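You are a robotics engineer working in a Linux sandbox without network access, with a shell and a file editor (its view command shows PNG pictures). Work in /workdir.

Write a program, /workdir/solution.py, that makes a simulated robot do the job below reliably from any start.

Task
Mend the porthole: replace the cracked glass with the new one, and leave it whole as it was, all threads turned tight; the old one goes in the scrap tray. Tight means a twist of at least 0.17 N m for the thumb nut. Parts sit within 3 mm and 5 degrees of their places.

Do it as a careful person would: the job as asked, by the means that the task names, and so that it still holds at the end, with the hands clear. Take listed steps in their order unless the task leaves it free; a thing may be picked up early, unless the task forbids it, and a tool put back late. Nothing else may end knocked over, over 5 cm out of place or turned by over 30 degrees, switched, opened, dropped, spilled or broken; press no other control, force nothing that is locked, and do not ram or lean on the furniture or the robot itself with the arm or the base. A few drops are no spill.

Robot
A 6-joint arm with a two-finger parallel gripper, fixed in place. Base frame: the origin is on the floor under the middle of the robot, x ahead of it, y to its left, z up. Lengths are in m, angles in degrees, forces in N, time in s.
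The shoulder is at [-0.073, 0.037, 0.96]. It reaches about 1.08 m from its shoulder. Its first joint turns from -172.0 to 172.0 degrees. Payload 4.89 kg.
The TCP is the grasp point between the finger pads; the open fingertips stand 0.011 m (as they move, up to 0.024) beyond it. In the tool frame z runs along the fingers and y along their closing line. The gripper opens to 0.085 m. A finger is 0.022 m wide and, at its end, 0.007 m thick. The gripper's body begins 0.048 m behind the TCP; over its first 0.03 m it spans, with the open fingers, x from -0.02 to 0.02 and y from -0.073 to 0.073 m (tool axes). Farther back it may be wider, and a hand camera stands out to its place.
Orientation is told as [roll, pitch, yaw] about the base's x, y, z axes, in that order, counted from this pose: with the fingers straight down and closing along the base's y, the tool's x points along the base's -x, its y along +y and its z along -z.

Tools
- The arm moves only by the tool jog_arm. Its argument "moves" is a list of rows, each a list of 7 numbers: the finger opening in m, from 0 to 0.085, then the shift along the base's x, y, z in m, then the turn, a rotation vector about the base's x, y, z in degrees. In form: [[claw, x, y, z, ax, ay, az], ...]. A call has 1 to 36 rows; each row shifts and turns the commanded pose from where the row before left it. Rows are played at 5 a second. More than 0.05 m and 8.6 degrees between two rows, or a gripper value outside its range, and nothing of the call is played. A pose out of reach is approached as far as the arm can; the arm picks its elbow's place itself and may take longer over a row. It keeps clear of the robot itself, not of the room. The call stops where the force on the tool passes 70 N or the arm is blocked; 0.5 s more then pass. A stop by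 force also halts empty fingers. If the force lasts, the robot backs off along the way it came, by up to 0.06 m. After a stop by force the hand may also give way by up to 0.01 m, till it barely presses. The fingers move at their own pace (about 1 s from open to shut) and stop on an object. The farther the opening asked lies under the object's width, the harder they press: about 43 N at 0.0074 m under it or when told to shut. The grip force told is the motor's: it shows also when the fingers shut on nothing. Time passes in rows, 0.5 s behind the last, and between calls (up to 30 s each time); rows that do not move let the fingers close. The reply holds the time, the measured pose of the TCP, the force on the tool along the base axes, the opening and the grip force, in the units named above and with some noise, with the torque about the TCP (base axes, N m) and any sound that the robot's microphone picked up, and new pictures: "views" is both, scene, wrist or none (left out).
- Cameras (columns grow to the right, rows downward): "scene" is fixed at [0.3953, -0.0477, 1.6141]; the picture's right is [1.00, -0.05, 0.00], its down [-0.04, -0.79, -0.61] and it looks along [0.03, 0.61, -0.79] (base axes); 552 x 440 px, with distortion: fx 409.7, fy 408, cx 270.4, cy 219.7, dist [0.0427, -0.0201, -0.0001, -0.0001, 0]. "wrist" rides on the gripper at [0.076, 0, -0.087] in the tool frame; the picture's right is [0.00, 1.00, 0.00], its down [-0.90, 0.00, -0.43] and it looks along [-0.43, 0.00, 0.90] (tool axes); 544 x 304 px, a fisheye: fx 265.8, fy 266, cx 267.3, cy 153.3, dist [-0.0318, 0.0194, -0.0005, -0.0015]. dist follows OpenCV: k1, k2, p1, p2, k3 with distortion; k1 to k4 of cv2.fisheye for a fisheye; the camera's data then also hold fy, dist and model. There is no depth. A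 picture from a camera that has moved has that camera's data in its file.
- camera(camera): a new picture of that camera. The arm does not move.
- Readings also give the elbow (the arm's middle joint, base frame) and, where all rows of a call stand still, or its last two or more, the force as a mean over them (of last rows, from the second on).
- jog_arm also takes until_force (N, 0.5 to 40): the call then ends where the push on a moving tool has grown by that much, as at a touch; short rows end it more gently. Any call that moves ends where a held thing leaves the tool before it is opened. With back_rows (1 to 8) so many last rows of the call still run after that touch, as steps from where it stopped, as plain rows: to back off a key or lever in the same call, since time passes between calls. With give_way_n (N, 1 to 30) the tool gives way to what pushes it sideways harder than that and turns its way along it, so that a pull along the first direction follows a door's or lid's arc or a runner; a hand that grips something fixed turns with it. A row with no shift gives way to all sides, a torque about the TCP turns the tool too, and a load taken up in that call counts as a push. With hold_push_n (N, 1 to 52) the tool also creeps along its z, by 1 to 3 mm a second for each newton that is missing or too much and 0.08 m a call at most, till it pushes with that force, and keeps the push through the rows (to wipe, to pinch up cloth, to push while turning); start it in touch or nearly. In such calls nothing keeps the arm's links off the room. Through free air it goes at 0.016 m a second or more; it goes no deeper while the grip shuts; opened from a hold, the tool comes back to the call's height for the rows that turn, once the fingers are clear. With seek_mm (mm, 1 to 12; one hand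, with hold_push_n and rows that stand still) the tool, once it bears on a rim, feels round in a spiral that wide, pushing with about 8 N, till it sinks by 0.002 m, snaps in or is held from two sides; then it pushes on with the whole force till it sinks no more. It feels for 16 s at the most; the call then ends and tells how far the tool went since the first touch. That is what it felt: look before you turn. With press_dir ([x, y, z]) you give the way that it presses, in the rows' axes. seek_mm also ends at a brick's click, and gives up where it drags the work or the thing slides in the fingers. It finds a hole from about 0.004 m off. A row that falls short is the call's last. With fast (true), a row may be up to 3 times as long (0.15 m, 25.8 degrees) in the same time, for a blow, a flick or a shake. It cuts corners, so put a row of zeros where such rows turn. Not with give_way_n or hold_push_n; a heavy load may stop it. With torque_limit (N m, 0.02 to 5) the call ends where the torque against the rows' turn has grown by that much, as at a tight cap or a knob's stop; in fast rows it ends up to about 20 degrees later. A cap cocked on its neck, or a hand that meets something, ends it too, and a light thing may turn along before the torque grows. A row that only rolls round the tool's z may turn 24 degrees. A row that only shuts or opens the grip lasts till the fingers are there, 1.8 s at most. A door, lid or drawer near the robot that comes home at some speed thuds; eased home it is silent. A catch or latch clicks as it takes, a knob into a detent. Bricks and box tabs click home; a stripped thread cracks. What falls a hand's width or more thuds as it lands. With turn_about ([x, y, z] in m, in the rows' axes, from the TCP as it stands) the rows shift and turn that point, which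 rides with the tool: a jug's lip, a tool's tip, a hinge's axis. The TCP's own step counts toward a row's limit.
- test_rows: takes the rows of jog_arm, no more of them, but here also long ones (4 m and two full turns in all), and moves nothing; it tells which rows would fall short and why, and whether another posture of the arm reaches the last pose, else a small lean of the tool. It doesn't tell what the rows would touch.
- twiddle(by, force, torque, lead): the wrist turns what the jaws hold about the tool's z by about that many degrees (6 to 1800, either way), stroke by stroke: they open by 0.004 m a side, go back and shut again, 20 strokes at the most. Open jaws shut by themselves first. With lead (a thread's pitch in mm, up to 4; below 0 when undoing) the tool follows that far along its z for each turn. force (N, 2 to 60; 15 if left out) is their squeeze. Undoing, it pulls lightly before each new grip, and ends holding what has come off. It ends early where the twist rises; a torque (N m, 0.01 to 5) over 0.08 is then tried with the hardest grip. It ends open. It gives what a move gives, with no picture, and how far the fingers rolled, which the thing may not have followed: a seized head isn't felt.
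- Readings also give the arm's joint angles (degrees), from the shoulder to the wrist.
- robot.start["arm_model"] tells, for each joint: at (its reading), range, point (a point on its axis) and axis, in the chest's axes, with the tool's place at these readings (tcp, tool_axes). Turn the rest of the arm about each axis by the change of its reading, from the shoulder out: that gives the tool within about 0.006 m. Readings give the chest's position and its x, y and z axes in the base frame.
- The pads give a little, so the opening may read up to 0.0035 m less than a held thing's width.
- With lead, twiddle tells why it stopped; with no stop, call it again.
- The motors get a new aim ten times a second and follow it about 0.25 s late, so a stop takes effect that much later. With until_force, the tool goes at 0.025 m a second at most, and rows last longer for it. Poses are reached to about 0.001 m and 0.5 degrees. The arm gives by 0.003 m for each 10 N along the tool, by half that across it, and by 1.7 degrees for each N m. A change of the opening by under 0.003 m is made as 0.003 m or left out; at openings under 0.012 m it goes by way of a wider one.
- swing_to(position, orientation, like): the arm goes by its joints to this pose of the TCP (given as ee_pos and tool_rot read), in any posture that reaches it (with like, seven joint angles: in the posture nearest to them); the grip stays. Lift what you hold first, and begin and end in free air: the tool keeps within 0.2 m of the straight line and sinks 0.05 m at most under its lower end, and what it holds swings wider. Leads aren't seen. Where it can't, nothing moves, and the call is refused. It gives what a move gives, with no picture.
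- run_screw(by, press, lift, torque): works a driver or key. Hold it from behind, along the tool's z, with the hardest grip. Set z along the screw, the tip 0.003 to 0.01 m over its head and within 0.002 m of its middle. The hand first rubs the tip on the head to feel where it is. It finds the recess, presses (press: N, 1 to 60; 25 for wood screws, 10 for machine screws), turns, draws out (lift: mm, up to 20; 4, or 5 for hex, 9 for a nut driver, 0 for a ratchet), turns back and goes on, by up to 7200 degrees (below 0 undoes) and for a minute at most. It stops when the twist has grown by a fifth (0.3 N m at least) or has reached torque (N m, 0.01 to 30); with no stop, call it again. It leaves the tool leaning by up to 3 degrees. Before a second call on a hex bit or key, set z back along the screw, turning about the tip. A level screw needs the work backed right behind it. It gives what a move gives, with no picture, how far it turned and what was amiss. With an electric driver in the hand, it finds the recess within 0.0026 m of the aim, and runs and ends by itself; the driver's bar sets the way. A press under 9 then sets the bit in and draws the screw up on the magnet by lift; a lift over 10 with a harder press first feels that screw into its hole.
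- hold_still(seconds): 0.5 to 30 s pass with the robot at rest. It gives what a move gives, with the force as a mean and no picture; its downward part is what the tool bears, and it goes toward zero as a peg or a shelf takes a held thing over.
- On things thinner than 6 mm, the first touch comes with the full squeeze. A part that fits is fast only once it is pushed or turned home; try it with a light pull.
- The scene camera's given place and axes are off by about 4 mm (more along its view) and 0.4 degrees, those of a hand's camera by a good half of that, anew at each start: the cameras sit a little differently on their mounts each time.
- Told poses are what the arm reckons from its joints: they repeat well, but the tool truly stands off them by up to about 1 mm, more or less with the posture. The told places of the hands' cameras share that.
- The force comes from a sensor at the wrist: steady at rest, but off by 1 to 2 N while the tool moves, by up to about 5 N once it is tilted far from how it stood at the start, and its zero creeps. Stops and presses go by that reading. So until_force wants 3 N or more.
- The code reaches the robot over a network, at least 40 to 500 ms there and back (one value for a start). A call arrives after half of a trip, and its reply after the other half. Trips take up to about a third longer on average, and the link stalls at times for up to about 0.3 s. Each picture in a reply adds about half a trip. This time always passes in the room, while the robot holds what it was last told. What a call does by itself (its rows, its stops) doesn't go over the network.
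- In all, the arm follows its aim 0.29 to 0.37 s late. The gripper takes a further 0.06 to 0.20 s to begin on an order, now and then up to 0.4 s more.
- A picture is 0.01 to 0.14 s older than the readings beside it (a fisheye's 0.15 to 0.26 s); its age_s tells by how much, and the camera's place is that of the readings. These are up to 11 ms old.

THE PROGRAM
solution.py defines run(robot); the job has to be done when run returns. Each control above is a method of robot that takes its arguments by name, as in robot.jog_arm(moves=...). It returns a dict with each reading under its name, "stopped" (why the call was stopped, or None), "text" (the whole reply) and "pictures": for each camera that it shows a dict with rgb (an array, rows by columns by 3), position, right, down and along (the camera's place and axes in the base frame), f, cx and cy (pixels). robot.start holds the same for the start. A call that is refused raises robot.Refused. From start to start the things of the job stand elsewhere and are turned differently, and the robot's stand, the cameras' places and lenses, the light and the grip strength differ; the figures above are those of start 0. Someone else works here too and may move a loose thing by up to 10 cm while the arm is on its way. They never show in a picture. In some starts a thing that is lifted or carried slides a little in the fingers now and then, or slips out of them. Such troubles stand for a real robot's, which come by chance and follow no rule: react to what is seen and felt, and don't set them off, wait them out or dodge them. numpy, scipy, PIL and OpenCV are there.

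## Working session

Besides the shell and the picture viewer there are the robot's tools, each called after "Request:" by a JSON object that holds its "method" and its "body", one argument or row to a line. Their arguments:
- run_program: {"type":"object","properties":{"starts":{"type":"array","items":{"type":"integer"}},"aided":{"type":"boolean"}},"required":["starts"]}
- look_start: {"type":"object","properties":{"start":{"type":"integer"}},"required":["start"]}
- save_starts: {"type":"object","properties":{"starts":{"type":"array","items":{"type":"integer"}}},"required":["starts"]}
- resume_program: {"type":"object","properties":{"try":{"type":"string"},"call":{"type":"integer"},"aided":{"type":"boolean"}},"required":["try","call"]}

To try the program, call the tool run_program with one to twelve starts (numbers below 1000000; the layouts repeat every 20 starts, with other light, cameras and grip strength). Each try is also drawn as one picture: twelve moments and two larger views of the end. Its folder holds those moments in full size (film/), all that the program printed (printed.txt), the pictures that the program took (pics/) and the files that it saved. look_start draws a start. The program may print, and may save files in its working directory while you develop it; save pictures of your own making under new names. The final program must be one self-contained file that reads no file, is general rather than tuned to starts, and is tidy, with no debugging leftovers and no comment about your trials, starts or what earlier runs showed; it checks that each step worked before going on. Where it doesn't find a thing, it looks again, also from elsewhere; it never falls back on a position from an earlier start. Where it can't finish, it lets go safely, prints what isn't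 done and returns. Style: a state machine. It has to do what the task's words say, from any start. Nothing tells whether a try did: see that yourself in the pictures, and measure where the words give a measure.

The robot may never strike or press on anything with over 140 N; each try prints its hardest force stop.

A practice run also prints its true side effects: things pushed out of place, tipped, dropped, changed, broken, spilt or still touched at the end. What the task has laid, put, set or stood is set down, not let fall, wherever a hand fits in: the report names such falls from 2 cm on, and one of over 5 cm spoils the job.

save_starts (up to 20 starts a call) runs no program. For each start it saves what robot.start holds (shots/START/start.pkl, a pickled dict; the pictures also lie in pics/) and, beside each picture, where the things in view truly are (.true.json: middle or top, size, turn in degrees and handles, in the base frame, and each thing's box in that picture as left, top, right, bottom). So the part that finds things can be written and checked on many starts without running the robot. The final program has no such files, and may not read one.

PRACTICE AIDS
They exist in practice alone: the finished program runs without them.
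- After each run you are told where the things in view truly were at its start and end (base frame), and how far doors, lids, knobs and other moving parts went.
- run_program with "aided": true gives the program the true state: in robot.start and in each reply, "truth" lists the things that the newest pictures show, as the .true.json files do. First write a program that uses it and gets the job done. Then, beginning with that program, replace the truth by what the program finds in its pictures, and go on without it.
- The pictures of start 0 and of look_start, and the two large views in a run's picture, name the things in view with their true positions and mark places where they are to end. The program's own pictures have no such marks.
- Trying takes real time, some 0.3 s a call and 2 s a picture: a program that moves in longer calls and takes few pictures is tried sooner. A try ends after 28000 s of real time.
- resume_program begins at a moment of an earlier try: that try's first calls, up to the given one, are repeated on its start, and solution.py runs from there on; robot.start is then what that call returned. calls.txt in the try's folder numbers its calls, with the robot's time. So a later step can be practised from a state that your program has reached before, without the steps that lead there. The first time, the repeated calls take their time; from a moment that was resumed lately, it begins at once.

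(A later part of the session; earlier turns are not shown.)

```bash
cd /workdir; for d in runs/020_* runs/021_*; do echo "== $d"; grep "^PROF" $d/log.txt | cut -c1-200 | head -14; done | head -220
```

```text
== runs/020_start280
PROF touch knob tight 0.4@0.4 0.4@0.2
PROF touch knob loose 0.3@0.1 0.3@-0.1
PROF touch bezel before 0.2@0.3 0.3@0.1
PROF touch glass before -0.1@0.0 -0.1@-0.1
PROF glass old [('porthole frame', [0.502, 0.466, 0.774], -97.0), ('glass', [0.572, 0.324, 0.758], -171.0), ('cracked glass', [0.502, 0.466, 0.776], -97.0)]
PROF touch glass after -0.1@0.0 -0.1@-0.2
PROF touch bezel after 0.5@-0.1 0.5@-0.1
PROF touch knob after 0.3@0.1 0.3@0.2
PROF touch knob after 0.3@0.2 0.3@0.1
PROF catches first nut 0.5 True
PROF first nut from 2030 to 2195: 3 2 4 3 4 3 3 3 2 3 2 2 4 3 3 3 1 3 3 2 3 3 8 13 18 24 26 28 21 13 2 22 44 Fz 0.3
PROF first nut from 2195 to 2176: -21 -24 -21 -16 Fz 0.3
PROF first nut from 2176 to 2194: 21 25 24 46 Fz 0.1
PROF NUTS seat ['137 z807', '-', '-'] [('gasket', [0.502, 0.467, 0.783], 0), ('bezel', [0.514, 0.465, 0.792], 0), ('guard', [0.514, 0.465, 0.806], 0)]
== runs/020_start281
PROF touch knob tight -0.1@0.2 -0.1@0.2
PROF touch knob loose 0.1@0.9 0.1@0.4
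PROF touch bezel before -0.1@-0.4 -0.1@-0.3
PROF touch glass before -0.4@-0.7 -0.4@-0.9
PROF glass new [('porthole frame', [0.531, 0.366, 0.774], -85.0), ('glass', [0.531, 0.367, 0.776], -142.0), ('cracked glass', [0.621, 0.579, 0.752], -17.0)]
PROF touch glass after -0.5@0.1 -0.5@-0.1
PROF touch bezel after -0.2@0.5 -0.2@0.1
PROF touch knob after 0.1@0.5 0.1@0.4
PROF catches first nut 0.0 True
PROF first nut from 2031 to 2351: 3 2 2 2 3 2 3 2 2 3 2 1 1 2 2 3 3 2 2 2 2 2 2 2 2 1 2 3 2 1 2 2 3 4 2 2 0 3 2 2 3 3 4 1 2 2 2 2 2 2 2 4 2 1 2 2 1 2 2 2 3 2 3 3 Fz 1.1
PROF NUTS seat ['-60 z807', '-', '-'] [('gasket', [0.531, 0.367, 0.784], 2), ('bezel', [0.543, 0.368, 0.792], 2), ('guard', [0.543, 0.368, 0.807], 2)]
PROF catches second nut 0.8 True
PROF second nut from 2030 to 2350: 21 34 27 23 15 4 23 38 29 24 17 8 20 37 31 25 18 11 16 32 28 26 20 12 13 30 35 27 20 9 11 25 35 29 22 12 8 27 36 30 23 12 3 22 33 4 6 8 12 15 13 23 32 29 26 18 8 15 
PROF NUTS seat ['-49 z807', '-57 z808', '-'] [('gasket', [0.531, 0.366, 0.784], 1), ('bezel', [0.543, 0.367, 0.792], 1), ('guard', [0.542, 0.368, 0.806], 1)]
== runs/020_start282
PROF touch knob tight 0.2@0.0 0.1@0.0
PROF touch knob loose -0.2@-0.1 -0.2@-0.2
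PROF touch bezel before -0.0@0.2 -0.0@0.4
PROF touch glass before -0.6@0.8 -0.6@0.3
PROF glass press [('porthole frame', [0.573, 0.47, 0.774], -78.0), ('glass', [0.573, 0.471, 0.776], -71.0), ('cracked glass', [0.673, 0.661, 0.752], -96.0)]
PROF touch glass after -0.5@-0.1 -0.5@-0.5 -0.5@2.1
PROF touch glass after after press -0.4@-0.1 -0.4@0.0
PROF touch bezel after -0.1@0.6 -0.1@0.2
PROF touch knob after -0.2@0.6 -0.2@0.7 -0.2@3.0
PROF touch knob after after press -0.2@0.6 -0.1@-0.1
PROF catches first nut -0.5 True
PROF first nut from 2030 to 2350: 3 3 4 4 4 2 3 3 3 3 3 3 4 2 2 4 2 3 2 4 3 2 4 1 5 4 4 3 3 4 4 4 4 4 4 5 3 3 4 5 3 3 2 3 3 4 4 4 3 3 3 3 4 3 4 4 5 4 5 4 2 3 3 4 Fz 0.6
PROF NUTS seat ['-71 z807', '-', '-'] [('gasket', [0.573, 0.471, 0.784], 1), ('bezel', [0.585, 0.473, 0.792], 2), ('guard', [0.585, 0.474, 0.807], 2)]
PROF catches second nut 0.2 True
== runs/020_start283
PROF touch knob tight 0.5@0.3 0.5@0.3
PROF touch knob loose 0.6@0.1 0.6@-0.1
PROF touch bezel before 0.4@-0.2 0.3@0.1
PROF touch glass before -0.0@-0.2 -0.0@-0.2
== runs/020_start286
PROF touch knob tight 0.6@-0.3 0.6@0.0
PROF touch knob loose 0.7@-0.5 0.7@-0.1
PROF touch bezel before 0.6@0.0 0.6@0.1
PROF touch glass before 0.0@-0.5 0.0@-0.3
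PROF glass oldturned [('porthole frame', [0.566, 0.466, 0.774], -85.0), ('glass', [0.671, 0.29, 0.758], 87.0), ('cracked glass', [0.566, 0.466, 0.776], -64.0)]
PROF touch glass after 0.3@1.0 0.3@1.3
PROF touch bezel after 0.6@0.4 0.6@0.7
PROF touch knob after 0.4@0.5 0.4@0.7
PROF catches first nut 0.0 True
PROF first nut from 2031 to 2180: 3 5 4 3 4 3 3 4 4 3 3 3 3 4 3 3 2 3 3 3 5 10 16 15 6 16 23 25 28 44 Fz 0.4
PROF first nut from 2180 to 2161: -14 -24 -22 -17 Fz 0.5
PROF first nut from 2161 to 2180: 23 17 27 44 Fz 0.5
PROF NUTS seat ['121 z807', '-', '-'] [('gasket', [0.567, 0.466, 0.783], 0), ('bezel', [0.579, 0.467, 0.792], 0), ('guard', [0.578, 0.467, 0.806], 0)]
PROF catches second nut 0.5 True
== runs/020_start289
PROF touch knob tight 0.3@-0.5 0.3@-0.8
PROF touch knob loose 0.2@0.2 0.2@0.2
PROF touch bezel before 0.5@0.2 0.4@0.7
PROF touch glass before -0.3@-0.1 -0.3@1.6
PROF glass press [('porthole frame', [0.623, 0.471, 0.774], -100.0), ('glass', [0.623, 0.471, 0.776], 91.0), ('cracked glass', [0.592, 0.675, 0.752], -84.0)]
PROF touch glass after -0.2@0.2 -0.2@0.4 -0.2@2.5
PROF touch glass after after press -0.1@-0.9 -0.1@-1.3
PROF touch bezel after 0.0@0.1 0.0@-0.1
PROF touch knob after 0.3@0.2 0.3@-0.2 0.2@2.7
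PROF touch knob after after press 0.3@-0.5 0.3@-0.3
PROF catches first nut 0.3 True
PROF first nut from 2031 to 2350: 1 3 3 3 3 5 4 4 4 2 3 2 4 4 3 4 3 3 4 4 3 2 3 2 3 4 4 5 3 5 5 4 4 3 4 5 3 4 3 2 4 4 4 4 5 4 3 4 3 3 4 3 3 6 3 3 3 4 4 5 4 3 5 2 Fz -0.1
PROF NUTS seat ['-65 z807', '-', '-'] [('gasket', [0.623, 0.471, 0.784], 2), ('bezel', [0.635, 0.469, 0.792], 2), ('guard', [0.635, 0.47, 0.807], 2)]
PROF catches second nut 1.1 True
== runs/020_start290
PROF touch knob tight 0.1@-1.0 -0.0@-1.1
PROF touch knob loose -0.0@-0.1 -0.0@-0.4
PROF touch bezel before -0.0@0.0 -0.0@0.0
PROF touch glass before -0.5@-0.3 -0.6@0.2
PROF glass yaw [('porthole frame', [0.707, 0.46, 0.774], -97.0), ('glass', [0.707, 0.46, 0.776], 81.0), ('cracked glass', [0.573, 0.671, 0.752], -12.0)]
PROF touch glass after -0.6@0.2 -0.6@0.1
PROF touch bezel after -0.2@-0.6 -0.2@0.0
PROF touch knob after -0.1@-0.3 -0.0@-0.4
PROF catches first nut 0.9 True
PROF first nut from 2030 to 2350: 2 3 4 2 4 3 3 3 3 3 3 4 3 2 3 3 4 3 2 4 2 3 4 3 3 3 4 3 4 4 4 4 3 4 4 4 4 3 4 4 4 3 0 5 4 4 3 4 3 3 3 3 3 3 5 2 4 3 3 4 4 5 4 4 Fz 0.6
PROF NUTS seat ['-51 z807', '-', '-'] [('gasket', [0.707, 0.46, 0.784], 1), ('bezel', [0.719, 0.459, 0.792], 2), ('guard', [0.718, 0.459, 0.807], 2)]
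PROF catches second nut 1.1 True
PROF second nut from 2030 to 2245: 3 6 4 4 4 4 22 25 9 19 16 13 7 20 19 27 28 24 21 16 7 26 29 32 28 19 11 11 26 35 33 22 16 6 17 29 30 25 25 16 8 20 41 Fz 0.9
PROF second nut from 2245 to 2226: -15 -15 -18 -20 Fz 0.4
== runs/020_start291
PROF touch knob tight 0.5@0.1 0.5@0.7
PROF touch knob loose 0.6@0.7 0.6@0.7
PROF touch bezel before 0.5@0.3 0.4@0.4
PROF touch glass before -0.3@0.0 -0.3@0.3
PROF glass old [('porthole frame', [0.533, 0.476, 0.774], -91.0), ('glass', [0.576, 0.344, 0.757], 107.0), ('cracked glass', [0.533, 0.476, 0.776], -91.0)]
PROF touch glass after 0.1@-1.3 0.1@-0.8
PROF touch bezel after 0.4@-0.1 0.4@0.2
PROF touch knob after 0.4@0.1 0.4@-0.1
PROF catches first nut 0.1 True
PROF first nut from 2030 to 2350: 3 1 2 1 1 3 1 2 0 1 1 2 0 1 2 0 4 3 1 4 3 8 15 17 23 24 25 30 27 16 11 8 28 30 26 20 12 9 28 30 26 21 11 8 27 32 26 18 9 7 28 31 26 20 10 4 26 31 25 17 10 9 25 31 Fz 
PROF NUTS seat ['134 z807', '-', '-'] [('gasket', [0.533, 0.476, 0.783], 0), ('bezel', [0.545, 0.476, 0.792], 0), ('guard', [0.545, 0.476, 0.806], 0)]
PROF catches second nut 1.1 True
PROF second nut from 2030 to 2349: 2 2 3 2 2 4 3 2 1 4 3 3 2 2 2 7 4 2 5 5 5 5 9 14 19 18 24 17 9 15 26 28 33 28 21 15 6 22 31 28 21 15 5 22 33 22 20 11 2 23 31 26 19 12 3 22 33 27 20 14 2 19 32 25 Fz
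PROF NUTS seat ['134 z807', '144 z807', '-'] [('gasket', [0.532, 0.476, 0.783], 0), ('bezel', [0.544, 0.476, 0.792], 0), ('guard', [0.545, 0.476, 0.806], 0)]
== runs/020_start292
PROF touch knob tight 0.2@0.1 0.2@0.0
PROF touch knob loose 0.4@1.0 0.4@-0.1
PROF touch bezel before 0.2@-0.5 0.2@-0.5
PROF touch glass before -0.4@0.1 -0.4@0.1
PROF glass new [('porthole frame', [0.641, 0.427, 0.774], -85.0), ('glass', [0.641, 0.428, 0.776], -42.0), ('cracked glass', [0.62, 0.617, 0.752], -98.0)]
PROF touch glass after -0.3@0.0 -0.3@0.2
PROF touch bezel after 0.3@-0.2 0.3@-0.2
PROF touch knob after 0.2@0.9 0.2@0.7
PROF catches first nut 0.3 True
PROF first nut from 2030 to 2350: 2 2 2 3 2 2 3 2 3 3 2 4 1 2 3 3 2 3 2 2 3 2 2 5 1 3 3 4 2 3 3 2 3 2 3 3 3 2 3 2 2 3 4 4 1 1 4 4 3 3 4 3 4 3 4 3 3 3 3 4 3 4 3 1 Fz -3.9
PROF NUTS seat ['-63 z807', '-', '-'] [('gasket', [0.641, 0.428, 0.784], 1), ('bezel', [0.653, 0.429, 0.792], 2), ('guard', [0.653, 0.429, 0.807], 2)]
PROF catches second nut 0.4 True
PROF second nut from 2030 to 2349: 6 10 3 16 9 5 8 17 31 29 25 18 15 3 13 24 28 26 22 15 6 22 32 31 25 21 10 21 36 33 26 20 13 16 32 32 27 21 12 15 31 33 30 24 15 10 29 35 33 22 18 10 19 10 17 17 19 -
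PROF NUTS seat ['-51 z807', '-171 z808', '-'] [('gasket', [0.641, 0.427, 0.784], 0), ('bezel', [0.653, 0.428, 0.792], 0), ('guard', [0.653, 0.429, 0.806], 0)]
== runs/020_start293
PROF touch knob tight 0.7@0.4 0.7@0.5
PROF touch knob loose 0.6@0.0 0.6@-0.1
PROF touch bezel before 0.4@0.0 0.4@0.0
PROF touch glass before 0.0@0.0 0.0@1.3
PROF glass new [('porthole frame', [0.465, 0.461, 0.774], -98.0), ('glass', [0.465, 0.461, 0.776], 27.0), ('cracked glass', [0.623, 0.67, 0.752], -18.0)]
PROF touch glass after 0.1@0.3 0.0@3.1
PROF touch bezel after 0.1@0.0 0.1@0.0
PROF touch knob after 0.4@1.3 0.5@0.0
PROF catches first nut 0.1 True
PROF first nut from 2031 to 2351: -1 2 -1 0 2 2 1 2 1 0 0 2 0 0 2 3 1 3 3 0 2 2 1 1 4 3 1 -1 2 2 -1 1 2 3 2 1 1 0 1 0 1 3 3 1 2 0 1 0 2 2 1 1 1 0 1 1 3 -1 2 3 4 2 1 0 Fz -2.6
PROF NUTS seat ['-75 z807', '-', '-'] [('gasket', [0.464, 0.462, 0.784], 1), ('bezel', [0.476, 0.46, 0.792], 2), ('guard', [0.476, 0.46, 0.807], 2)]
PROF catches second nut 0.4 True
PROF second nut from 2031 to 2350: 3 2 5 3 2 2 10 11 -7 17 25 6 3 2 2 -2 -13 5 25 6 19 14 -1 1 9 15 7 18 16 2 7 19 22 20 15 3 1 15 27 18 18 13 5 1 13 19 12 12 9 3 19 22 20 16 10 -6 5 12 19 21 14 -3 1 
PROF NUTS seat ['-57 z807', '-160 z808', '-'] [('gasket', [0.464, 0.461, 0.784], 0), ('bezel', [0.476, 0.459, 0.792], 0), ('guard', [0.476, 0.46, 0.806], 0)]
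== runs/021_start300
PROF catches first nut 0.1 True
PROF first nut from 2031 to 2350: 3 1 3 2 3 2 2 2 2 3 5 16 24 28 17 20 28 15 20 28 10 20 25 16 20 26 15 19 28 16 22 28 Fz 0.0
PROF NUTS seat ['137 z807', '-', '-'] [('gasket', [0.67, 0.546, 0.744], 0), ('bezel', [0.682, 0.544, 0.752], 0), ('guard', [0.355, 0.525, 0.75], 0)]
PROF first nut from 2350 to 2669: 21 27 16 19 26 15 21 27 14 20 27 15 20 26 15 21 27 15 21 25 14 20 27 12 20 27 14 19 24 15 20 25 Fz -0.3
PROF NUTS seat ['137 z807', '-', '-'] [('gasket', [0.67, 0.546, 0.744], 0), ('bezel', [0.682, 0.544, 0.752], 0), ('guard', [0.355, 0.525, 0.75], 0)]
PROF first nut from 2669 to 2989: 21 27 16 19 29 15 22 28 18 19 27 15 21 29 17 21 28 16 20 27 16 22 30 16 20 29 15 22 29 16 20 28 Fz 0.0
PROF first nut from 2989 to 2959: -12 -16 -26 -22 -19 -12 Fz -0.1
PROF first nut from 2959 to 3004: 16 21 25 24 37 29 16 16 8 Fz -0.4
PROF NUTS seat ['137 z807', '-', '-'] [('gasket', [0.67, 0.546, 0.744], 0), ('bezel', [0.682, 0.544, 0.752], 0), ('guard', [0.355, 0.525, 0.75], 0)]
PROF first nut from 3004 to 3323: 20 31 17 20 30 17 22 29 16 24 32 16 22 32 16 19 29 15 21 25 17 21 26 14 21 29 16 21 29 17 20 29 Fz -0.2
PROF first nut from 3323 to 3294: -11 -19 -24 -23 -17 -13 Fz -0.4
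PROF first nut from 3294 to 3339: 17 21 23 23 36 28 24 16 4 Fz -0.4
PROF NUTS seat ['137 z807', '-', '-'] [('gasket', [0.67, 0.546, 0.744], 0), ('bezel', [0.682, 0.544, 0.752], 0), ('guard', [0.355, 0.525, 0.75], 0)]
PROF first nut from 3339 to 3658: 22 30 20 20 28 18 22 30 16 24 30 18 20 30 18 20 27 16 22 27 18 22 28 16 22 28 16 20 28 16 22 30 Fz -0.4
== runs/021_start301
PROF catches first nut 0.3 True
PROF first nut from 2030 to 2350: -1 1 1 0 1 0 2 0 2 3 6 15 23 39 25 8 37 27 7 39 26 10 39 26 10 39 25 8 38 26 10 39 Fz 0.2
PROF first nut from 2350 to 2321: -27 -27 -25 -15 -12 -9 Fz -0.5
PROF first nut from 2321 to 2365: 9 13 16 22 23 38 32 24 18 Fz 0.2
PROF NUTS seat ['123 z807', '-', '-'] [('gasket', [0.531, 0.367, 0.784], 0), ('bezel', [0.543, 0.368, 0.792], 0), ('guard', [0.392, 0.272, 0.75], 0)]
== runs/021_start302
PROF catches first nut 0.2 True
PROF first nut from 2031 to 2350: 1 0 3 1 2 -2 4 3 4 2 4 4 1 5 3 4 5 3 4 3 2 3 4 3 3 2 4 3 5 3 5 2 Fz -2.2
PROF NUTS seat ['-63 z807', '-', '-'] [('gasket', [0.573, 0.471, 0.784], 1), ('bezel', [0.585, 0.474, 0.792], 2), ('guard', [0.585, 0.473, 0.807], 2)]
PROF first nut from 2350 to 2670: 2 3 3 4 4 3 1 3 2 3 5 3 -2 3 5 2 4 4 3 8 3 4 4 4 4 4 3 5 8 4 1 4 Fz -1.6
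PROF NUTS seat ['-23 z806', '-', '-'] [('gasket', [0.572, 0.471, 0.786], 5), ('bezel', [0.585, 0.473, 0.793], 5), ('guard', [0.585, 0.474, 0.808], 5)]
PROF first nut from 2670 to 2990: 4 3 4 4 5 8 3 1 5 6 5 4 7 5 25 10 22 3 8 11 11 34 14 4 9 9 6 0 27 5 12 10 Fz 1.6
PROF first nut from 2990 to 2961: -4 -8 -8 -8 -7 -12 Fz 1.7
PROF first nut from 2961 to 3005: 4 3 1 6 10 8 7 5 32 Fz 1.6
PROF NUTS seat ['55 z805', '-', '-'] [('gasket', [0.572, 0.471, 0.787], 8), ('bezel', [0.585, 0.473, 0.794], 8), ('guard', [0.585, 0.474, 0.808], 8)]
== runs/021_start306
PROF catches first nut 0.0 True
PROF catches second nut -0.8 True
PROF catches third nut 1.1 True
PROF first nut from 2030 to 2130: 1 5 2 4 3 5 2 5 3 3 4 5 3 5 4 2 3 3 2 2 Fz -1.0
PROF second nut from 2031 to 2130: 1 0 1 2 0 1 1 0 1 0 -1 2 1 0 2 1 0 1 0 3 Fz -0.6
PROF third nut from 2030 to 2130: 1 2 3 4 0 1 3 4 2 4 4 2 2 2 2 2 4 3 8 7 Fz -0.1
PROF NUTS round ['150 z808', '164 z807', '148 z807'] [('gasket', [0.567, 0.465, 0.783], 0), ('bezel', [0.579, 0.466, 0.792], 0), ('guard', [0.579, 0.466, 0.806], 0)]
PROF first nut from 2130 to 2149: 4 10 26 5 Fz -0.2
PROF second nut from 2130 to 2150: 3 4 4 7 Fz -0.4
PROF third nut from 2130 to 2150: 1 3 7 5 Fz -0.2
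PROF NUTS round ['130 z807', '144 z807', '128 z807'] [('gasket', [0.567, 0.465, 0.783], 0), ('bezel', [0.579, 0.466, 0.792], 0), ('guard', [0.578, 0.466, 0.806], 0)]
PROF first nut from 2149 to 2169: 2 3 2 5 Fz -0.2
PROF second nut from 2150 to 2170: 8 10 14 16 Fz -0.5
PROF third nut from 2150 to 2169: 7 11 16 27 Fz -1.0
== runs/021_start309
PROF catches first nut -0.8 True
PROF first nut from 2030 to 2349: 2 2 2 4 3 3 3 3 3 2 8 18 24 34 15 35 34 15 34 35 15 32 34 10 34 33 14 34 33 11 32 32 Fz 0.3
PROF first nut from 2349 to 2320: -15 -15 -26 -23 -19 -14 Fz 0.2
PROF first nut from 2320 to 2365: 17 22 22 33 41 34 25 10 11 Fz 0.7
PROF NUTS seat ['134 z807', '-', '-'] [('gasket', [0.462, 0.59, 0.744], 0), ('bezel', [0.474, 0.588, 0.752], 0), ('guard', [0.483, 0.348, 0.75], 0)]
PROF first nut from 2365 to 2684: 30 35 15 33 34 15 30 35 14 32 33 16 32 32 13 32 33 15 32 33 14 33 34 15 33 33 13 31 33 14 33 33 Fz 0.4
PROF first nut from 2684 to 2655: -13 -16 -26 -25 -20 -15 Fz 0.2
PROF first nut from 2655 to 2699: 16 20 23 31 41 33 24 15 10 Fz 0.6
PROF NUTS seat ['134 z807', '-', '-'] [('gasket', [0.462, 0.59, 0.744], 0), ('bezel', [0.474, 0.588, 0.752], 0), ('guard', [0.483, 0.348, 0.75], 0)]
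PROF first nut from 2699 to 3019: 28 35 15 33 34 15 33 34 14 33 34 14 33 32 15 32 32 14 32 33 14 31 33 14 33 33 9 32 33 14 32 33 Fz 0.4
PROF first nut from 3019 to 2990: -16 -14 -24 -25 -20 -15 Fz 2.9
PROF first nut from 2990 to 3034: 16 19 23 30 40 33 24 13 9 Fz 0.7
PROF NUTS seat ['134 z807', '-', '-'] [('gasket', [0.462, 0.59, 0.744], 0), ('bezel', [0.474, 0.588, 0.752], 0), ('guard', [0.483, 0.348, 0.75], 0)]
PROF first nut from 3034 to 3353: 28 34 17 36 36 15 35 34 15 34 34 15 33 35 16 33 33 15 34 35 16 34 35 15 35 35 10 33 34 15 33 32 Fz 0.4
== runs/021_start311
PROF catches first nut 0.0 True
PROF first nut from 2031 to 2350: 3 1 1 3 3 2 2 3 3 3 6 16 27 26 12 30 33 13 34 32 15 34 33 16 34 31 15 35 32 15 34 32 Fz 0.7
PROF first nut from 2350 to 2321: -12 -13 -23 -23 -18 -14 Fz 0.1
PROF first nut from 2321 to 2365: 19 23 26 32 40 30 23 13 14 Fz 0.3
PROF NUTS seat ['139 z807', '-', '-'] [('gasket', [0.39, 0.347, 0.744], 0), ('bezel', [0.401, 0.347, 0.752], 0), ('guard', [0.377, 0.476, 0.75], 0)]
PROF first nut from 2365 to 2684: 28 33 14 31 30 14 33 32 15 32 31 14 32 30 13 31 25 13 34 30 15 29 26 13 32 31 15 32 32 14 31 30 Fz 0.3
PROF first nut from 2684 to 2655: -14 -16 -25 -25 -19 -14 Fz 0.3
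PROF first nut from 2655 to 2700: 15 22 25 30 39 31 25 15 12 Fz 0.9
PROF NUTS seat ['139 z807', '-', '-'] [('gasket', [0.39, 0.347, 0.744], 0), ('bezel', [0.401, 0.347, 0.752], 0), ('guard', [0.377, 0.476, 0.75], 0)]
PROF first nut from 2700 to 3019: 32 31 12 32 32 15 33 31 14 32 31 13 32 30 14 33 31 13 33 32 15 33 32 14 32 30 14 33 31 14 33 30 Fz 0.0
PROF first nut from 3019 to 2990: -14 -13 -25 -24 -18 -15 Fz 1.0
PROF first nut from 2990 to 3035: 17 23 25 34 39 31 23 13 12 Fz 0.0
PROF NUTS seat ['139 z807', '-', '-'] [('gasket', [0.39, 0.347, 0.744], 0), ('bezel', [0.401, 0.347, 0.752], 0), ('guard', [0.377, 0.476, 0.75], 0)]
PROF first nut from 3035 to 3354: 29 30 14 33 30 14 32 31 13 33 31 12 32 31 14 32 31 14 31 31 14 30 31 13 32 30 14 32 29 8 30 30 Fz 0.4
== runs/021_start312
PROF catches first nut -0.0 True
PROF twiddle first nut 0.83 0]] | fingers rolled: 572.0 | strokes: 5 | stopped: the twist at the wrist rose to the torque asked for
PROF NUTS tw ['6 z806', '-', '-'] [('gasket', [0.641, 0.428, 0.786], 5), ('bezel', [0.653, 0.429, 0.793], 5), ('guard', [0.654, 0.429, 0.808], 5)]
```

```bash
cd /workdir; grep "^PROF" runs/021_start306/log.txt | cut -c1-130; for s in 312 313 302; do echo == $s; grep "^PROF" runs/021_start$s/log.txt | cut -c1-230; done; for d in runs/019_*; do echo "== $d"; grep "^PROF" $d/log.txt | cut -c1-160 | head -0; done
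```

```text
PROF catches first nut 0.0 True
PROF catches second nut -0.8 True
PROF catches third nut 1.1 True
PROF first nut from 2030 to 2130: 1 5 2 4 3 5 2 5 3 3 4 5 3 5 4 2 3 3 2 2 Fz -1.0
PROF second nut from 2031 to 2130: 1 0 1 2 0 1 1 0 1 0 -1 2 1 0 2 1 0 1 0 3 Fz -0.6
PROF third nut from 2030 to 2130: 1 2 3 4 0 1 3 4 2 4 4 2 2 2 2 2 4 3 8 7 Fz -0.1
PROF NUTS round ['150 z808', '164 z807', '148 z807'] [('gasket', [0.567, 0.465, 0.783], 0), ('bezel', [0.579, 0.466, 0.792], 0), (
PROF first nut from 2130 to 2149: 4 10 26 5 Fz -0.2
PROF second nut from 2130 to 2150: 3 4 4 7 Fz -0.4
PROF third nut from 2130 to 2150: 1 3 7 5 Fz -0.2
PROF NUTS round ['130 z807', '144 z807', '128 z807'] [('gasket', [0.567, 0.465, 0.783], 0), ('bezel', [0.579, 0.466, 0.792], 0), (
PROF first nut from 2149 to 2169: 2 3 2 5 Fz -0.2
PROF second nut from 2150 to 2170: 8 10 14 16 Fz -0.5
PROF third nut from 2150 to 2169: 7 11 16 27 Fz -1.0
PROF NUTS round ['110 z807', '128 z807', '109 z807'] [('gasket', [0.567, 0.465, 0.783], 0), ('bezel', [0.579, 0.466, 0.792], 0), (
PROF first nut from 2169 to 2188: 2 6 14 28 Fz -0.7
PROF second nut from 2170 to 2190: 28 27 19 10 Fz -0.7
PROF third nut from 2169 to 2189: 18 39 40 31 Fz -0.6
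PROF NUTS round ['97 z807', '125 z807', '106 z807'] [('gasket', [0.567, 0.465, 0.783], 0), ('bezel', [0.579, 0.466, 0.792], 0), ('
PROF first nut from 2188 to 2208: 18 19 9 22 Fz -0.3
PROF second nut from 2190 to 2209: 27 29 21 12 Fz -0.2
PROF third nut from 2189 to 2208: 8 34 43 29 Fz -0.4
PROF NUTS round ['95 z807', '125 z807', '99 z807'] [('gasket', [0.567, 0.465, 0.783], 0), ('bezel', [0.579, 0.466, 0.792], 0), ('g
PROF first nut from 2208 to 2237: 20 19 7 19 34 37 Fz -0.5
PROF second nut from 2209 to 2238: 37 31 20 11 14 36 Fz -0.8
PROF third nut from 2208 to 2237: 5 4 24 32 38 43 Fz -0.8
PROF NUTS round ['94 z807', '124 z807', '89 z807'] [('gasket', [0.567, 0.465, 0.783], 0), ('bezel', [0.579, 0.466, 0.792], 0), ('g
PROF first nut from 2237 to 2266: 23 22 14 13 31 19 Fz 0.4
PROF second nut from 2238 to 2268: 32 31 24 15 9 32 Fz -0.4
PROF third nut from 2237 to 2266: 25 29 19 11 19 36 Fz -0.7
PROF NUTS round ['87 z807', '123 z807', '88 z807'] [('gasket', [0.567, 0.465, 0.783], 0), ('bezel', [0.579, 0.466, 0.792], 0), ('g
PROF first nut from 2266 to 2295: 11 19 28 25 34 38 Fz -0.5
PROF second nut from 2268 to 2297: 34 32 26 15 10 31 Fz -0.6
PROF third nut from 2266 to 2296: 26 30 24 10 9 28 Fz 0.1
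PROF NUTS round ['59 z807', '122 z807', '87 z807'] [('gasket', [0.567, 0.465, 0.783], 0), ('bezel', [0.579, 0.466, 0.792], 0), ('g
PROF first nut from 2295 to 2340: 28 22 15 7 4 38 44 40 31 Fz -0.7
PROF second nut from 2297 to 2341: 37 34 27 18 11 23 42 38 23 Fz -0.2
PROF third nut from 2296 to 2340: 32 31 23 15 9 31 42 32 26 Fz -0.6
PROF NUTS round ['52 z807', '110 z807', '85 z807'] [('gasket', [0.567, 0.465, 0.783], 0), ('bezel', [0.579, 0.466, 0.792], 0), ('g
PROF first nut from 2340 to 2384: 17 38 34 24 13 4 27 45 35 Fz -0.3
PROF second nut from 2341 to 2386: -11 21 45 39 31 24 14 10 32 Fz -0.7
PROF third nut from 2340 to 2385: 46 34 21 18 10 21 42 38 29 Fz -0.7
PROF NUTS round ['50 z807', '107 z807', '83 z807'] [('gasket', [0.567, 0.465, 0.783], 0), ('bezel', [0.579, 0.466, 0.792], 0), ('g
== 312
PROF catches first nut -0.0 True
PROF twiddle first nut 0.83 0]] | fingers rolled: 572.0 | strokes: 5 | stopped: the twist at the wrist rose to the torque asked for
PROF NUTS tw ['6 z806', '-', '-'] [('gasket', [0.641, 0.428, 0.786], 5), ('bezel', [0.653, 0.429, 0.793], 5), ('guard', [0.654, 0.429, 0.808], 5)]
PROF catches second nut 0.5 True
PROF twiddle second nut 0.8319 0]] | fingers rolled: 1.0 | strokes: 2 | stopped: the twist at the wrist rose to the torque asked for
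PROF NUTS tw ['20 z806', '-99 z811', '-'] [('gasket', [0.641, 0.428, 0.785], 4), ('bezel', [0.653, 0.429, 0.793], 4), ('guard', [0.653, 0.43, 0.807], 4)]
PROF catches third nut 0.5 True
PROF twiddle third nut 0.8319 0]] | fingers rolled: 28.0 | strokes: 2 | stopped: the twist at the wrist rose to the torque asked for
PROF NUTS tw ['40 z806', '-89 z811', '-162 z810'] [('gasket', [0.639, 0.428, 0.785], 3), ('bezel', [0.653, 0.429, 0.793], 3), ('guard', [0.653, 0.429, 0.807], 3)]
PROF twiddle first nut 0.8316 0]] | fingers rolled: 9.0 | strokes: 2 | stopped: the twist at the wrist rose to the torque asked for
PROF NUTS tw ['39 z806', '-88 z811', '-161 z810'] [('gasket', [0.639, 0.427, 0.785], 3), ('bezel', [0.653, 0.429, 0.793], 3), ('guard', [0.653, 0.429, 0.807], 3)]
PROF twiddle second nut 0.8312 0]] | fingers rolled: 218.0 | strokes: 4 | stopped: the twist at the wrist rose to the torque asked for
PROF NUTS tw ['39 z806', '74 z810', '-157 z810'] [('gasket', [0.639, 0.427, 0.785], 3), ('bezel', [0.653, 0.429, 0.793], 3), ('guard', [0.653, 0.429, 0.807], 3)]
PROF twiddle third nut 0.831 0]] | fingers rolled: 0.0 | strokes: 2 | stopped: the twist at the wrist rose to the torque asked for
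PROF NUTS tw ['39 z806', '78 z810', '-161 z810'] [('gasket', [0.639, 0.427, 0.785], 3), ('bezel', [0.653, 0.429, 0.793], 3), ('guard', [0.653, 0.429, 0.807], 3)]
PROF first nut from 2031 to 1991: 6 -17 -40 -33 -27 -15 -9 -19 Fz -1.0
PROF second nut from 2030 to 1991: 0 -7 -7 -5 -5 -12 -13 -14 Fz -1.0
PROF third nut from 2030 to 1991: -18 -17 -13 3 -17 -26 -23 -6 Fz -1.5
== 313
PROF catches first nut -0.4 True
PROF first nut from 2031 to 2350: 2 2 3 4 2 4 2 3 3 1 3 2 2 2 3 1 3 4 3 3 3 3 3 3 3 3 4 5 4 4 5 5 Fz -2.5
PROF NUTS seat ['-53 z807', '-', '-'] [('gasket', [0.465, 0.462, 0.784], 2), ('bezel', [0.477, 0.46, 0.792], 2), ('guard', [0.476, 0.46, 0.807], 2)]
PROF first nut from 2350 to 2670: 2 4 3 4 6 4 3 5 4 3 5 3 4 7 3 4 4 4 3 5 3 5 7 3 4 5 4 3 3 6 4 8 Fz -2.9
PROF NUTS seat ['-13 z806', '-', '-'] [('gasket', [0.464, 0.462, 0.786], 5), ('bezel', [0.476, 0.46, 0.793], 6), ('guard', [0.477, 0.46, 0.808], 6)]
PROF first nut from 2670 to 2989: 3 2 4 4 2 3 3 5 14 3 4 4 5 4 5 4 6 9 28 8 5 11 9 44 31 15 8 6 12 14 33 34 Fz 0.7
PROF first nut from 2989 to 2960: -13 -12 -5 -3 -5 -6 Fz -0.1
PROF first nut from 2960 to 3004: 8 7 8 24 34 8 5 6 11 Fz 0.2
PROF NUTS seat ['57 z805', '-', '-'] [('gasket', [0.464, 0.462, 0.787], 8), ('bezel', [0.476, 0.46, 0.794], 8), ('guard', [0.477, 0.46, 0.808], 8)]
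PROF first nut from 3004 to 3324: 10 15 41 26 11 48 31 16 23 9 12 21 33 34 17 36 37 19 22 38 22 28 38 23 21 17 19 29 7 48 30 6 Fz 0.8
PROF first nut from 3324 to 3295: -13 -11 -39 -36 -29 -21 Fz 0.0
PROF first nut from 3295 to 3339: 19 7 7 28 21 6 25 50 39 Fz -0.4
PROF NUTS seat ['-26 z805', '-', '-'] [('gasket', [0.464, 0.462, 0.788], 9), ('bezel', [0.476, 0.46, 0.794], 9), ('guard', [0.478, 0.46, 0.809], 9)]
== 302
PROF catches first nut 0.2 True
PROF first nut from 2031 to 2350: 1 0 3 1 2 -2 4 3 4 2 4 4 1 5 3 4 5 3 4 3 2 3 4 3 3 2 4 3 5 3 5 2 Fz -2.2
PROF NUTS seat ['-63 z807', '-', '-'] [('gasket', [0.573, 0.471, 0.784], 1), ('bezel', [0.585, 0.474, 0.792], 2), ('guard', [0.585, 0.473, 0.807], 2)]
PROF first nut from 2350 to 2670: 2 3 3 4 4 3 1 3 2 3 5 3 -2 3 5 2 4 4 3 8 3 4 4 4 4 4 3 5 8 4 1 4 Fz -1.6
PROF NUTS seat ['-23 z806', '-', '-'] [('gasket', [0.572, 0.471, 0.786], 5), ('bezel', [0.585, 0.473, 0.793], 5), ('guard', [0.585, 0.474, 0.808], 5)]
PROF first nut from 2670 to 2990: 4 3 4 4 5 8 3 1 5 6 5 4 7 5 25 10 22 3 8 11 11 34 14 4 9 9 6 0 27 5 12 10 Fz 1.6
PROF first nut from 2990 to 2961: -4 -8 -8 -8 -7 -12 Fz 1.7
PROF first nut from 2961 to 3005: 4 3 1 6 10 8 7 5 32 Fz 1.6
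PROF NUTS seat ['55 z805', '-', '-'] [('gasket', [0.572, 0.471, 0.787], 8), ('bezel', [0.585, 0.473, 0.794], 8), ('guard', [0.585, 0.474, 0.808], 8)]
== runs/019_start260
== runs/019_start261
== runs/019_start262
== runs/019_start263
== runs/019_start266
== runs/019_start272
```

```bash
cd /workdir; cat src/e_hand.py; cat hooks.py
```

```text
# ---------------------------------------------------------------------------------------------
# Handling the parts
# ---------------------------------------------------------------------------------------------
GAP = 0.007             # how far a carried part keeps above what is under it
DRAG = 0.025            # how far a part is drawn when the fingers have no room round it
NUT_LEAN = (-25, 65)    # how far the hand can be pitched near the table, for its camera and body


def lean_of(grip):
    """By how much a part is pitched in the hand."""
    return np.degrees(np.arctan2(grip[0, 2], grip[2, 2]))


def righting_pitch(grip):
    """The hand's pitch that stands the held part upright, or else on its rim, and the tilt left."""
    for rest in (0, 90, -90):
        wanted = wrap(rest - lean_of(grip))
        pitch = np.clip(wanted, *NUT_LEAN)
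        if abs(wanted - pitch) <= 12:
            return pitch, abs(rest)
    return 0.0, 180


class Handler:
    """Takes, carries and sets down one part at a time."""

    def __init__(self, arm, bench):
        self.arm, self.bench = arm, bench
        self.held = None
        self.grip = None        # pose of the held part in the hand

    def surroundings(self, part):
        bench = self.bench
        return bench.relief(part, *([bench.gasket] if part is bench.bezel else []))

    def choose(self, options, part, margin=0.004, openings=None):
        """Of (cost, hand pose) pairs, the pose that is cheapest, clear of things and in reach.
        Failed attempts at the part bring in an element of chance."""
        relief = self.surroundings(part)
        points = np.vstack([hand_points(gap) for gap in openings or (part.opening, part.width)])
        ranked = []
        for cost, hand in options:
            twist = abs(wrap(yaw_of(hand) - self.arm.heading(hand[:3, 3])))
            filled = apply(hand, points)
            clearance = min(relief.clearance(filled),
                            self.bench.headroom(filled[points[:, 2] > 0.045]).min())
            if twist < (WRIST_LIMIT if tilt_of(hand) < 25 else 125) and clearance > -0.001:
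                cost += (twist / 150) ** 2 + 400 * max(0.0, margin - clearance)
                ranked.append((cost + part.attempts * RANDOM.random(), hand))
        for _, hand in sorted(ranked, key=lambda entry: entry[0])[:12]:
            if self.arm.reaches(raised(hand, 0.06), hand):
                return hand
        raise Cramped("the hand finds no room for the %s" % part.name)

    def grasps(self, part):
        """The ways to take a loose part, with their costs."""
        if isinstance(part, Nut) and tilt_of(part.where) > 1:
            return self.tumbled_grasps(part)
        spins = range(0, 360, 120 if part.folds else 15)
        hands = [part.where @ pose(yaw=spin) @ pose(part.grip, flip)
                 for spin in spins for flip in ((0, 180) if part.folds else (0,))]
        facing = yaw_of(part.where if part.folds else self.bench.frame.where)
        return [(abs(wrap(yaw_of(hand) - facing)) / 200, hand) for hand in hands]

    @staticmethod
    def tumbled_grasps(nut):
        """The ways to take a nut across its rim. Those are cheapest from which it can be set down
        nearest to upright; the others only serve to bring it into the open."""
        options = []
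        for spin in range(0, 360, 15):
            closing = (nut.where @ pose(yaw=spin))[:3, 1]
            if abs(closing[2]) > 0.55:
                continue
            level = pose(apply(nut.where, nut.waist * UP), bearing(closing) - 90, 0,
                         np.degrees(np.arcsin(closing[2])))
            for pitch in (-15, 0, 15, 30, 45, 60):
                for depth in (0.019, 0.0215, 0.024):
                    hand = level @ pose(pitch=pitch) @ pose(depth * UP)
                    grip = np.linalg.inv(hand) @ nut.where
                    back, rest = righting_pitch(grip)
                    left = abs(wrap(lean_of(grip) + back)) - rest
                    options.append((rest / 20 + (tilt_of(hand) + abs(back)) / 100
                                    + abs(left) / 20 + 60 * depth, hand))
        return options

    def take(self, part):
        """Closes the fingers on a part that has just been looked at, and lifts it."""
        arm = self.arm
        try:
            if part.attempts % 3 == 2 and not part.fitted:
                raise Cramped("the %s cannot be taken where it lies" % part.name)
            hand = part.where @ pose(part.grip) if part.fitted else self.choose(
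                self.grasps(part), part, 0.002 if isinstance(part, Nut) else 0.004)
        except Cramped:
            self.drag(part)
            raise
        finally:
            part.attempts += 1
        arm.opening, part.fitted = part.opening, False
        arm.move(*self.bench.travel(hand @ pose(0.028 * UP)))
        if arm.feel(hand, 6, 0.003) and np.linalg.norm((hand - arm.hand)[:3, 3]) > 0.002:
            raise Mishap("the fingers met something on their way to the %s" % part.name)
        grip = np.linalg.inv(arm.hand) @ part.where
        grip[1, 3] -= apply(grip, part.waist * UP)[1]
        arm.set_fingers(part.squeeze)
        if not -0.0045 < arm.width - part.width < 0.002:
            raise Mishap("the fingers did not close on the %s" % part.name)
        self.held, self.grip = part, grip
        self.lift()
        part.attempts = 0

    def drag(self, part):
        """Draws a part towards the open, with the shut fingertips pressing lightly on its top."""
        arm, relief = self.arm, self.surroundings(part)
        corners = apply(part.where, part.corners)
        top = corners[corners[:, 2] > corners[:, 2].max() - 0.002].mean(0)

        def crowding(way):
            ahead = corners + np.linspace(0.2, 1, 5)[:, None, None] * polar(DRAG, way)
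            heights = relief.height(ahead)
            return np.maximum(heights - ahead[..., 2], 0).mean() + 0.1 * heights.mean()

        way = min(RANDOM.uniform(0, 360, 12), key=crowding)
        options = [(100 * shift, pose(top + polar(shift, way, finger_reach(0)), yaw))
                   for shift in (0, 0.004, 0.008) for yaw in range(0, 360, 20)]
        hand = self.choose(options, part, 0.002, (0.0,))
        arm.opening = 0.0
        arm.move(*self.bench.travel(raised(hand, 0.012)))
        if arm.feel(raised(hand, -0.006), 4, 0.001):
            arm.feel(pose(polar(DRAG, way)) @ arm.aim, 7, 0.003)
        arm.move(raised(arm.aim, 0.02))

    def clear_height(self, hand, relief):
        """The height of the hand, at that place and turn, at which it and its part are clear."""
        part, where = self.held, hand @ self.grip
        corners = apply(where, part.corners) - part.belly * UP
        points = apply(hand, hand_points(part.width + 0.01))
        ground = relief.highest(apply(where, part.waist * UP), part.radius + 0.008)
        rise = max(ground - corners[:, 2].min(), -relief.clearance(points),
                   -self.bench.headroom(np.vstack([corners, points])).min())
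        return hand[2, 3] + rise + GAP

    def lift(self):
        """Raises the held part clear of what it rested on, or off the studs."""
        arm, part = self.arm, self.held
        rise = self.clear_height(arm.aim, self.surroundings(part)) - arm.aim[2, 3]
        if arm.feel(raised(arm.aim, max(rise, GAP)), 9, 0.003):
            self.release()
            raise Mishap("the %s does not come free" % part.name)

    def carry(self, goal):
        """Carries the held part low over the things on the table, till it is just above the goal."""
        arm, relief = self.arm, self.surroundings(self.held)
        turn, lean = arm.turn_to(goal), abs(tilt_of(goal) - tilt_of(arm.aim))
        count = int(max(apart(arm.aim, goal) / 0.012, (abs(turn) + lean) / 7)) + 1
        path = [arm.aim, *between(arm.aim, goal, turn, count)]
        heights = np.pad([self.clear_height(hand, relief) for hand in path], 1, "edge")
        heights = np.max([heights[:-2], heights[1:-1], heights[2:]], axis=0)
        path = [raised(hand, height - hand[2, 3]) for hand, height in zip(path, heights)]
        if arm.play(arm.rows(path, 0.016), until_force=7 + lean / 20):
            raise Mishap("the %s met something on its way" % self.held.name)
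        arm.trim_aim()
        self.check_held()

    def check_held(self):
        if self.arm.width < self.held.width - 0.0045:
            raise Dropped("the %s is no longer between the fingers" % self.held.name)

    def lower(self, goal, beyond):
        """Lowers the held part till it bears on something. Tells how far above the goal that is."""
        self.arm.feel(raised(goal, -beyond), 4, 0.0015)
        self.check_held()
        return self.arm.hand[2, 3] - goal[2, 3]

    def part_with(self):
        """Notes that the held part is out of the hand, somewhere near where it was held."""
        if self.held is not None:
            self.held.where = self.arm.hand @ self.grip
        self.held = None

    def release(self):
        """Opens the fingers a little and draws them straight back."""
        arm = self.arm
        opening = min(WIDE, arm.width + 0.012) if self.held is None else self.held.opening
        self.part_with()
        arm.set_fingers(opening)
        arm.move(arm.aim @ pose(0.035 * UP), step=0.015)

    def resting(self, place, yaw, pitch):
        """The hand's pose at which the held part rests on the level of a place."""
        hand = pose(yaw=yaw, pitch=pitch)
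        where = hand @ self.grip
        hand[:2, 3] = place[:2] - apply(where, self.held.waist * UP)[:2]
        hand[2, 3] = place[2] - apply(where, self.held.corners)[:, 2].min()
        return hand

    def set_down(self, goal):
        self.carry(goal)
        self.lower(goal, 0.006)
        self.release()

    def park(self):
        """Sets the held part down on the bare table, upright if one turn of the hand can do that."""
        arm, part = self.arm, self.held
        part.where = arm.hand @ self.grip
        pitch, rest = righting_pitch(self.grip)
        spots = self.bench.free_spots(part, max(part.radius + 0.018, 0.034))
        spots = spots[:120:8] if abs(pitch) < 30 else spots[::1 + len(spots) // 40]
        relief, points = self.surroundings(part), hand_points(part.opening)
        options = []
        for spot in spots:
            for turn in range(-180, 180, 20):
                yaw = yaw_of(arm.aim) + turn
                hand, opposite = (self.resting(spot, yaw + half, pitch) for half in (0, 180))
                twist = abs(wrap(yaw - arm.heading(spot)))
                if rest and (abs(twist - 90) > 25 or relief.clearance(apply(opposite, points)) < 0):
                    continue
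                options.append((8 * apart(hand, arm.aim) + abs(turn) / 250, hand))
        self.set_down(self.choose(options, part, 0.001))

    def sight_grip(self, view):
        """Measures how the part sits in the fingers, in which it may have slid."""
        part, own = self.held, [view.in_hand()]
        near = refine(part.marks, self.grip, own, GRIPPED / 4)
        freedom = GRIPPED * ((1, 1, 0.05, 1, 0.05, 1) if isinstance(part, Nut) else 1)
        far = search(part.marks, scattered(self.grip[None], 3000, 1.5 * freedom), own, freedom)[0]
        self.grip = (far if far[1] > near[1] + 0.18 else near)[0]

    def seat_hand(self, seat, yaw):
        """The hand's pose that brings the held part to a seat; at that yaw if the part is round."""
        if self.held.folds:
            return seat @ np.linalg.inv(self.grip)
        hand = pose(yaw=yaw, pitch=-lean_of(self.grip))
        hand[:3, 3] = seat[:3, 3] - (hand @ self.grip)[:3, 3]
        return hand

    def insert(self, seat, tolerance, yaw):
        """Brings the held part to a seat, given in the frame's axes, and lowers it home. Tells
        how far above the seat it came to rest."""
        arm, frame, part = self.arm, self.bench.frame, self.held
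        goal = self.seat_hand(frame.where @ seat, yaw)
        for _ in range(3):
            self.carry(goal)
            view, before = arm.look(), goal
            self.sight_grip(view)
            if not self.bench.follow(frame, [view], least=0.002):
                raise Mishap("the frame is not where it was")
            goal = self.seat_hand(frame.where @ seat, yaw)
            if np.abs(goal - before)[:3, 3].max() < 0.003:
                break
        above = arm.aim[2, 3] - goal[2, 3]
        for shift in [np.zeros(3)] + [polar(0.0013, angle) for angle in (0, 180, 60, 240, 120, 300)]:
            aim = pose(shift) @ goal
            arm.move(raised(aim, above), step=0.004)
            height = self.lower(aim, 0.005)
            if height < tolerance:
                return height
            above = height + 0.003
            arm.move(raised(arm.aim, 0.003), step=0.004)
        raise Mishap("the %s does not go home" % part.name)


# ---- development hooks (never part of the final program) ----
import pickle as _pk, builtins as _b, traceback as _tb, time as _t, sys as _sys
_LOG = open("log.txt", "w", buffering=1)
_NOTES = []
_ST = {"n": 0, "calls": 0, "truth": [], "t": 0, "seen": {}, "stop": None, "resume": None}
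def _log(*a): _b.print(*a, file=_LOG)
def print(*a):
    _log("## t=%.0f" % _ST["t"], *a)
    _NOTES.append("%.0f " % _ST["t"] + " ".join(map(str, a))[:60])
def _f(T): return "[%.1f %.1f %.1f y%.1f t%.1f]" % (*(1000 * T[:3, 3]), yaw_of(T), tilt_of(T)) if T is not None else "None"
def _nuts():
    b = _ST["job"].bench
    if _ST["job"].pending is None or _ST["job"].pending.__name__ not in ("tighten_nuts", "test_nuts"): return
    ts = [min([t for t in _ST["truth"] if t["name"] == "thumb nut"], key=lambda t: np.linalg.norm(np.array(t["centre"]) - n.where[:3, 3])) for n in b.nuts]
    _log("NUTS", ["%d z%.0f" % (t["yaw"], 1000 * t["centre"][2]) for t in ts], [round(1000 * t["centre"][2]) for t in _ST["truth"] if t["name"] in ("porthole guard", "porthole gasket")], [round(360 * x) for x in _ST["job"].spanner.turns_out.values()])
_ST["nuts"] = _nuts
_CENTRES = np.array([[0.502, 0.466], [0.531, 0.366], [0.573, 0.47], [0.708, 0.563], [0.678, 0.577], [0.473, 0.475], [0.567, 0.465], [0.481, 0.461], [0.722, 0.415], [0.623, 0.471], [0.708, 0.461], [0.533, 0.475], [0.641, 0.427], [0.465, 0.461], [0.626, 0.568], [0.637, 0.472], [0.592, 0.374], [0.616, 0.567], [0.681, 0.416], [0.511, 0.456]])
def _layout(): return int(np.linalg.norm(_CENTRES - _ST["job"].bench.frame.where[:2, 3], axis=1).argmin())
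class _Robot:
    def __init__(s, r): s.r = r; s.start = r.start; s.Refused = r.Refused; s.note(r.start)
    def note(s, o):
        for t in o.get("truth") or []:
            if t["name"] == "thumb nut" or "centre" not in t: continue
            old = _ST["seen"].get(t["name"]); _ST["seen"][t["name"]] = np.array(t["centre"])
            if old is not None and np.linalg.norm(old - t["centre"]) > 0.008 and t["name"] not in ("porthole guard", "porthole bezel", "porthole gasket", "cracked glass") and "plug" not in t["name"]: _log("JUMP", t["name"], old, t["centre"])
    def __getattr__(s, name):
        def call(**kw):
            o = getattr(s.r, name)(**kw); _ST["calls"] += 1
            if "ee_pos" in o:
                _ST["t"] = o["time"]; _ST.setdefault("tz", []).append(round(100 * o["wrist_torque"][2]))
                g = " ".join("%s=%s" % (k, v) for k, v in kw.items() if k not in ("moves", "views"))
                _log("  c%d t=%.1f n=%d %s" % (_ST["calls"], o["time"], len(kw.get("moves", [])), g), o["ee_pos"], o["tool_rot"], "F", o["ft_force"], "Tz", o["wrist_torque"][2], "w", o["width"], o["grip_force"], "q7", o["joint angles"][6], (o["stopped"] or "")[:50], *[l for l in o["text"].split("\n") if "sound" in l or "heard" in l])
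            if o.get("pictures"):
                if o.get("truth"): _ST["truth"] = o["truth"]; s.note(o); _ST["nuts"]()
                o["mount"] = _ST["job"].arm.mount
                _pk.dump(o, open("%03d.pkl" % _ST["n"], "wb")); _log("  pic", _ST["n"]); _ST["n"] += 1
            return o
        return call
_NAMES = {"cracked glass": "cracked glass", "new glass": "glass", "gasket": "porthole gasket", "bezel": "porthole bezel", "guard": "porthole guard", "frame": "porthole frame", "scrap tray": "scrap tray", "board": "porthole parts board"}
def _true(thing, T):
    c = [t for t in _ST["truth"] if t["name"] == _NAMES.get(thing.name, "thumb nut")]
    if not c or T is None: return ""
    def mid(t): return np.array(t["centre"]) - (polar(0.01175, t["yaw"] + 90) if thing.name in ("bezel", "guard") else 0)
    t = min(c, key=lambda t: np.linalg.norm(mid(t) - T[:3, 3]))
    return "err %s tilt %s" % (np.round(1000 * (apply(T, (0, 0, t["size"][2] / 2)) - mid(t)), 1).tolist(), t["tilt"])
def _wrap(cls, name, after):
    f = getattr(cls, name)
    def g(self, *a, **k):
        r = f(self, *a, **k); _log(name.upper(), after(self, r, *a)); return r
    g.__name__ = name; setattr(cls, name, g)
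_wrap(Bench, "spot", lambda s, r, th, v, c, rad: "%s r=%.2f %s %.2f %s" % (th.name, rad, _f(r[0]), r[1], _true(th, r[0])))
_wrap(Bench, "candidates", lambda s, r, p, v, c, rad: "%s r=%.2f " % (p.name, rad) + " ".join("%s %.2f" % (_f(w), a) for w, a in r[:3]))
_wrap(Bench, "locate", lambda s, r, p: "%s %s %s" % (p.name, _f(p.where), _true(p, p.where)))
_wrap(Bench, "calibrate", lambda s, r: "%s %s %s" % (np.round(s.arm.mount[:3, 3] * 1000, 1), _f(s.frame.where), _true(s.frame, s.frame.where)))
_wrap(Bench, "survey", lambda s, r: _pk.dump((s.spots[0, 0], s.bare, s.unknown), open("map%d.pk" % s.surveys, "wb")))
_wrap(Handler, "lower", lambda s, r, g, b: "%s %.1f" % (s.held.name, 1000 * r))
_wrap(Handler, "choose", lambda s, r, *a: _f(r))
def _sight(self, view, f=Handler.sight_grip):
    a = self.grip; f(self, view)
    _log("SIGHT_GRIP", self.held.name, _f(a), _true(self.held, view.hand @ a), "->", _f(self.grip), _true(self.held, view.hand @ self.grip))
Handler.sight_grip = _sight
_wrap(Handler, "drag", lambda s, r, p: p.name)
_wrap(Bench, "changes", lambda s, r: "")
def _strain(self, nut, angle, limit, f=Spanner.strain):
    _ST["tz"] = []; r = f(self, nut, angle, limit)
    _log("STRAIN", nut.name, angle, "idle %.2f most %.2f:" % (self.idle, r), *_ST["tz"]); return r
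Spanner.strain = _strain
TIME_LIMIT = 2100
def _snapshot(job, name):
    b = job.bench; things = [b.frame, b.tray, b.board, *b.parts]
    return dict(state=name, where=[t.where for t in things], parts=[(p.fitted, p.seat, p.holder is b.tray) for p in b.parts], mount=job.arm.mount, aim=job.arm.aim, opening=job.arm.opening,
                maps=(b.spots, b.bare, b.unknown, b.surveys), turns=[job.spanner.turns_out[n] for n in b.nuts], left=len(job.to_remove))
def _restore(job, d):
    b = job.bench
    for t, w in zip([b.frame, b.tray, b.board, *b.parts], d["where"]): t.where = w
    for p, (f, s, h) in zip(b.parts, d["parts"]): p.fitted, p.seat, p.holder = f, s, b.tray if h else b.frame
    job.arm.mount, job.arm.aim, job.arm.opening = d["mount"], d["aim"], d["opening"]
    b.spots, b.bare, b.unknown, b.surveys = d["maps"]
    for n, t in zip(b.nuts, d["turns"]): job.spanner.turns_out[n] = t
    job.to_remove = job.to_remove[3 - d["left"]:]
    return getattr(job, d["state"])
def _state(name):
    f = getattr(Job, name)
    def g(self):
        _log("== STATE", name, "t=%.0f call %d" % (_ST["t"], _ST["calls"]))
        if name != "recover" and _ST["calls"]: _pk.dump(_snapshot(self, name), open("state%d.pk" % _ST["calls"], "wb"))
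        if name == _ST["stop"]: return None
        return f(self)
    g.__name__ = name; setattr(Job, name, g)
for _n in [n for n in vars(Job) if n.startswith(("find_", "remove_", "scrap_", "fit_", "tighten_", "test_", "recover"))]: _state(_n)
def run(robot):
    if _ST["resume"]: robot.start["pictures"] = _pk.load(open(_ST["resume"].rsplit("/", 1)[0] + "/001.pkl", "rb"))["pictures"]
    job = _ST["job"] = Job(_Robot(robot))
    try: job.run(_restore(job, _pk.load(open(_ST["resume"], "rb"))) if _ST["resume"] else job.find_porthole)
    except Exception: _log(_tb.format_exc()); _NOTES.append(_tb.format_exc()[-400:])
    _b.print("cpu %.0f" % _t.process_time(), len(_NOTES), "notes;", _NOTES[-1])
```

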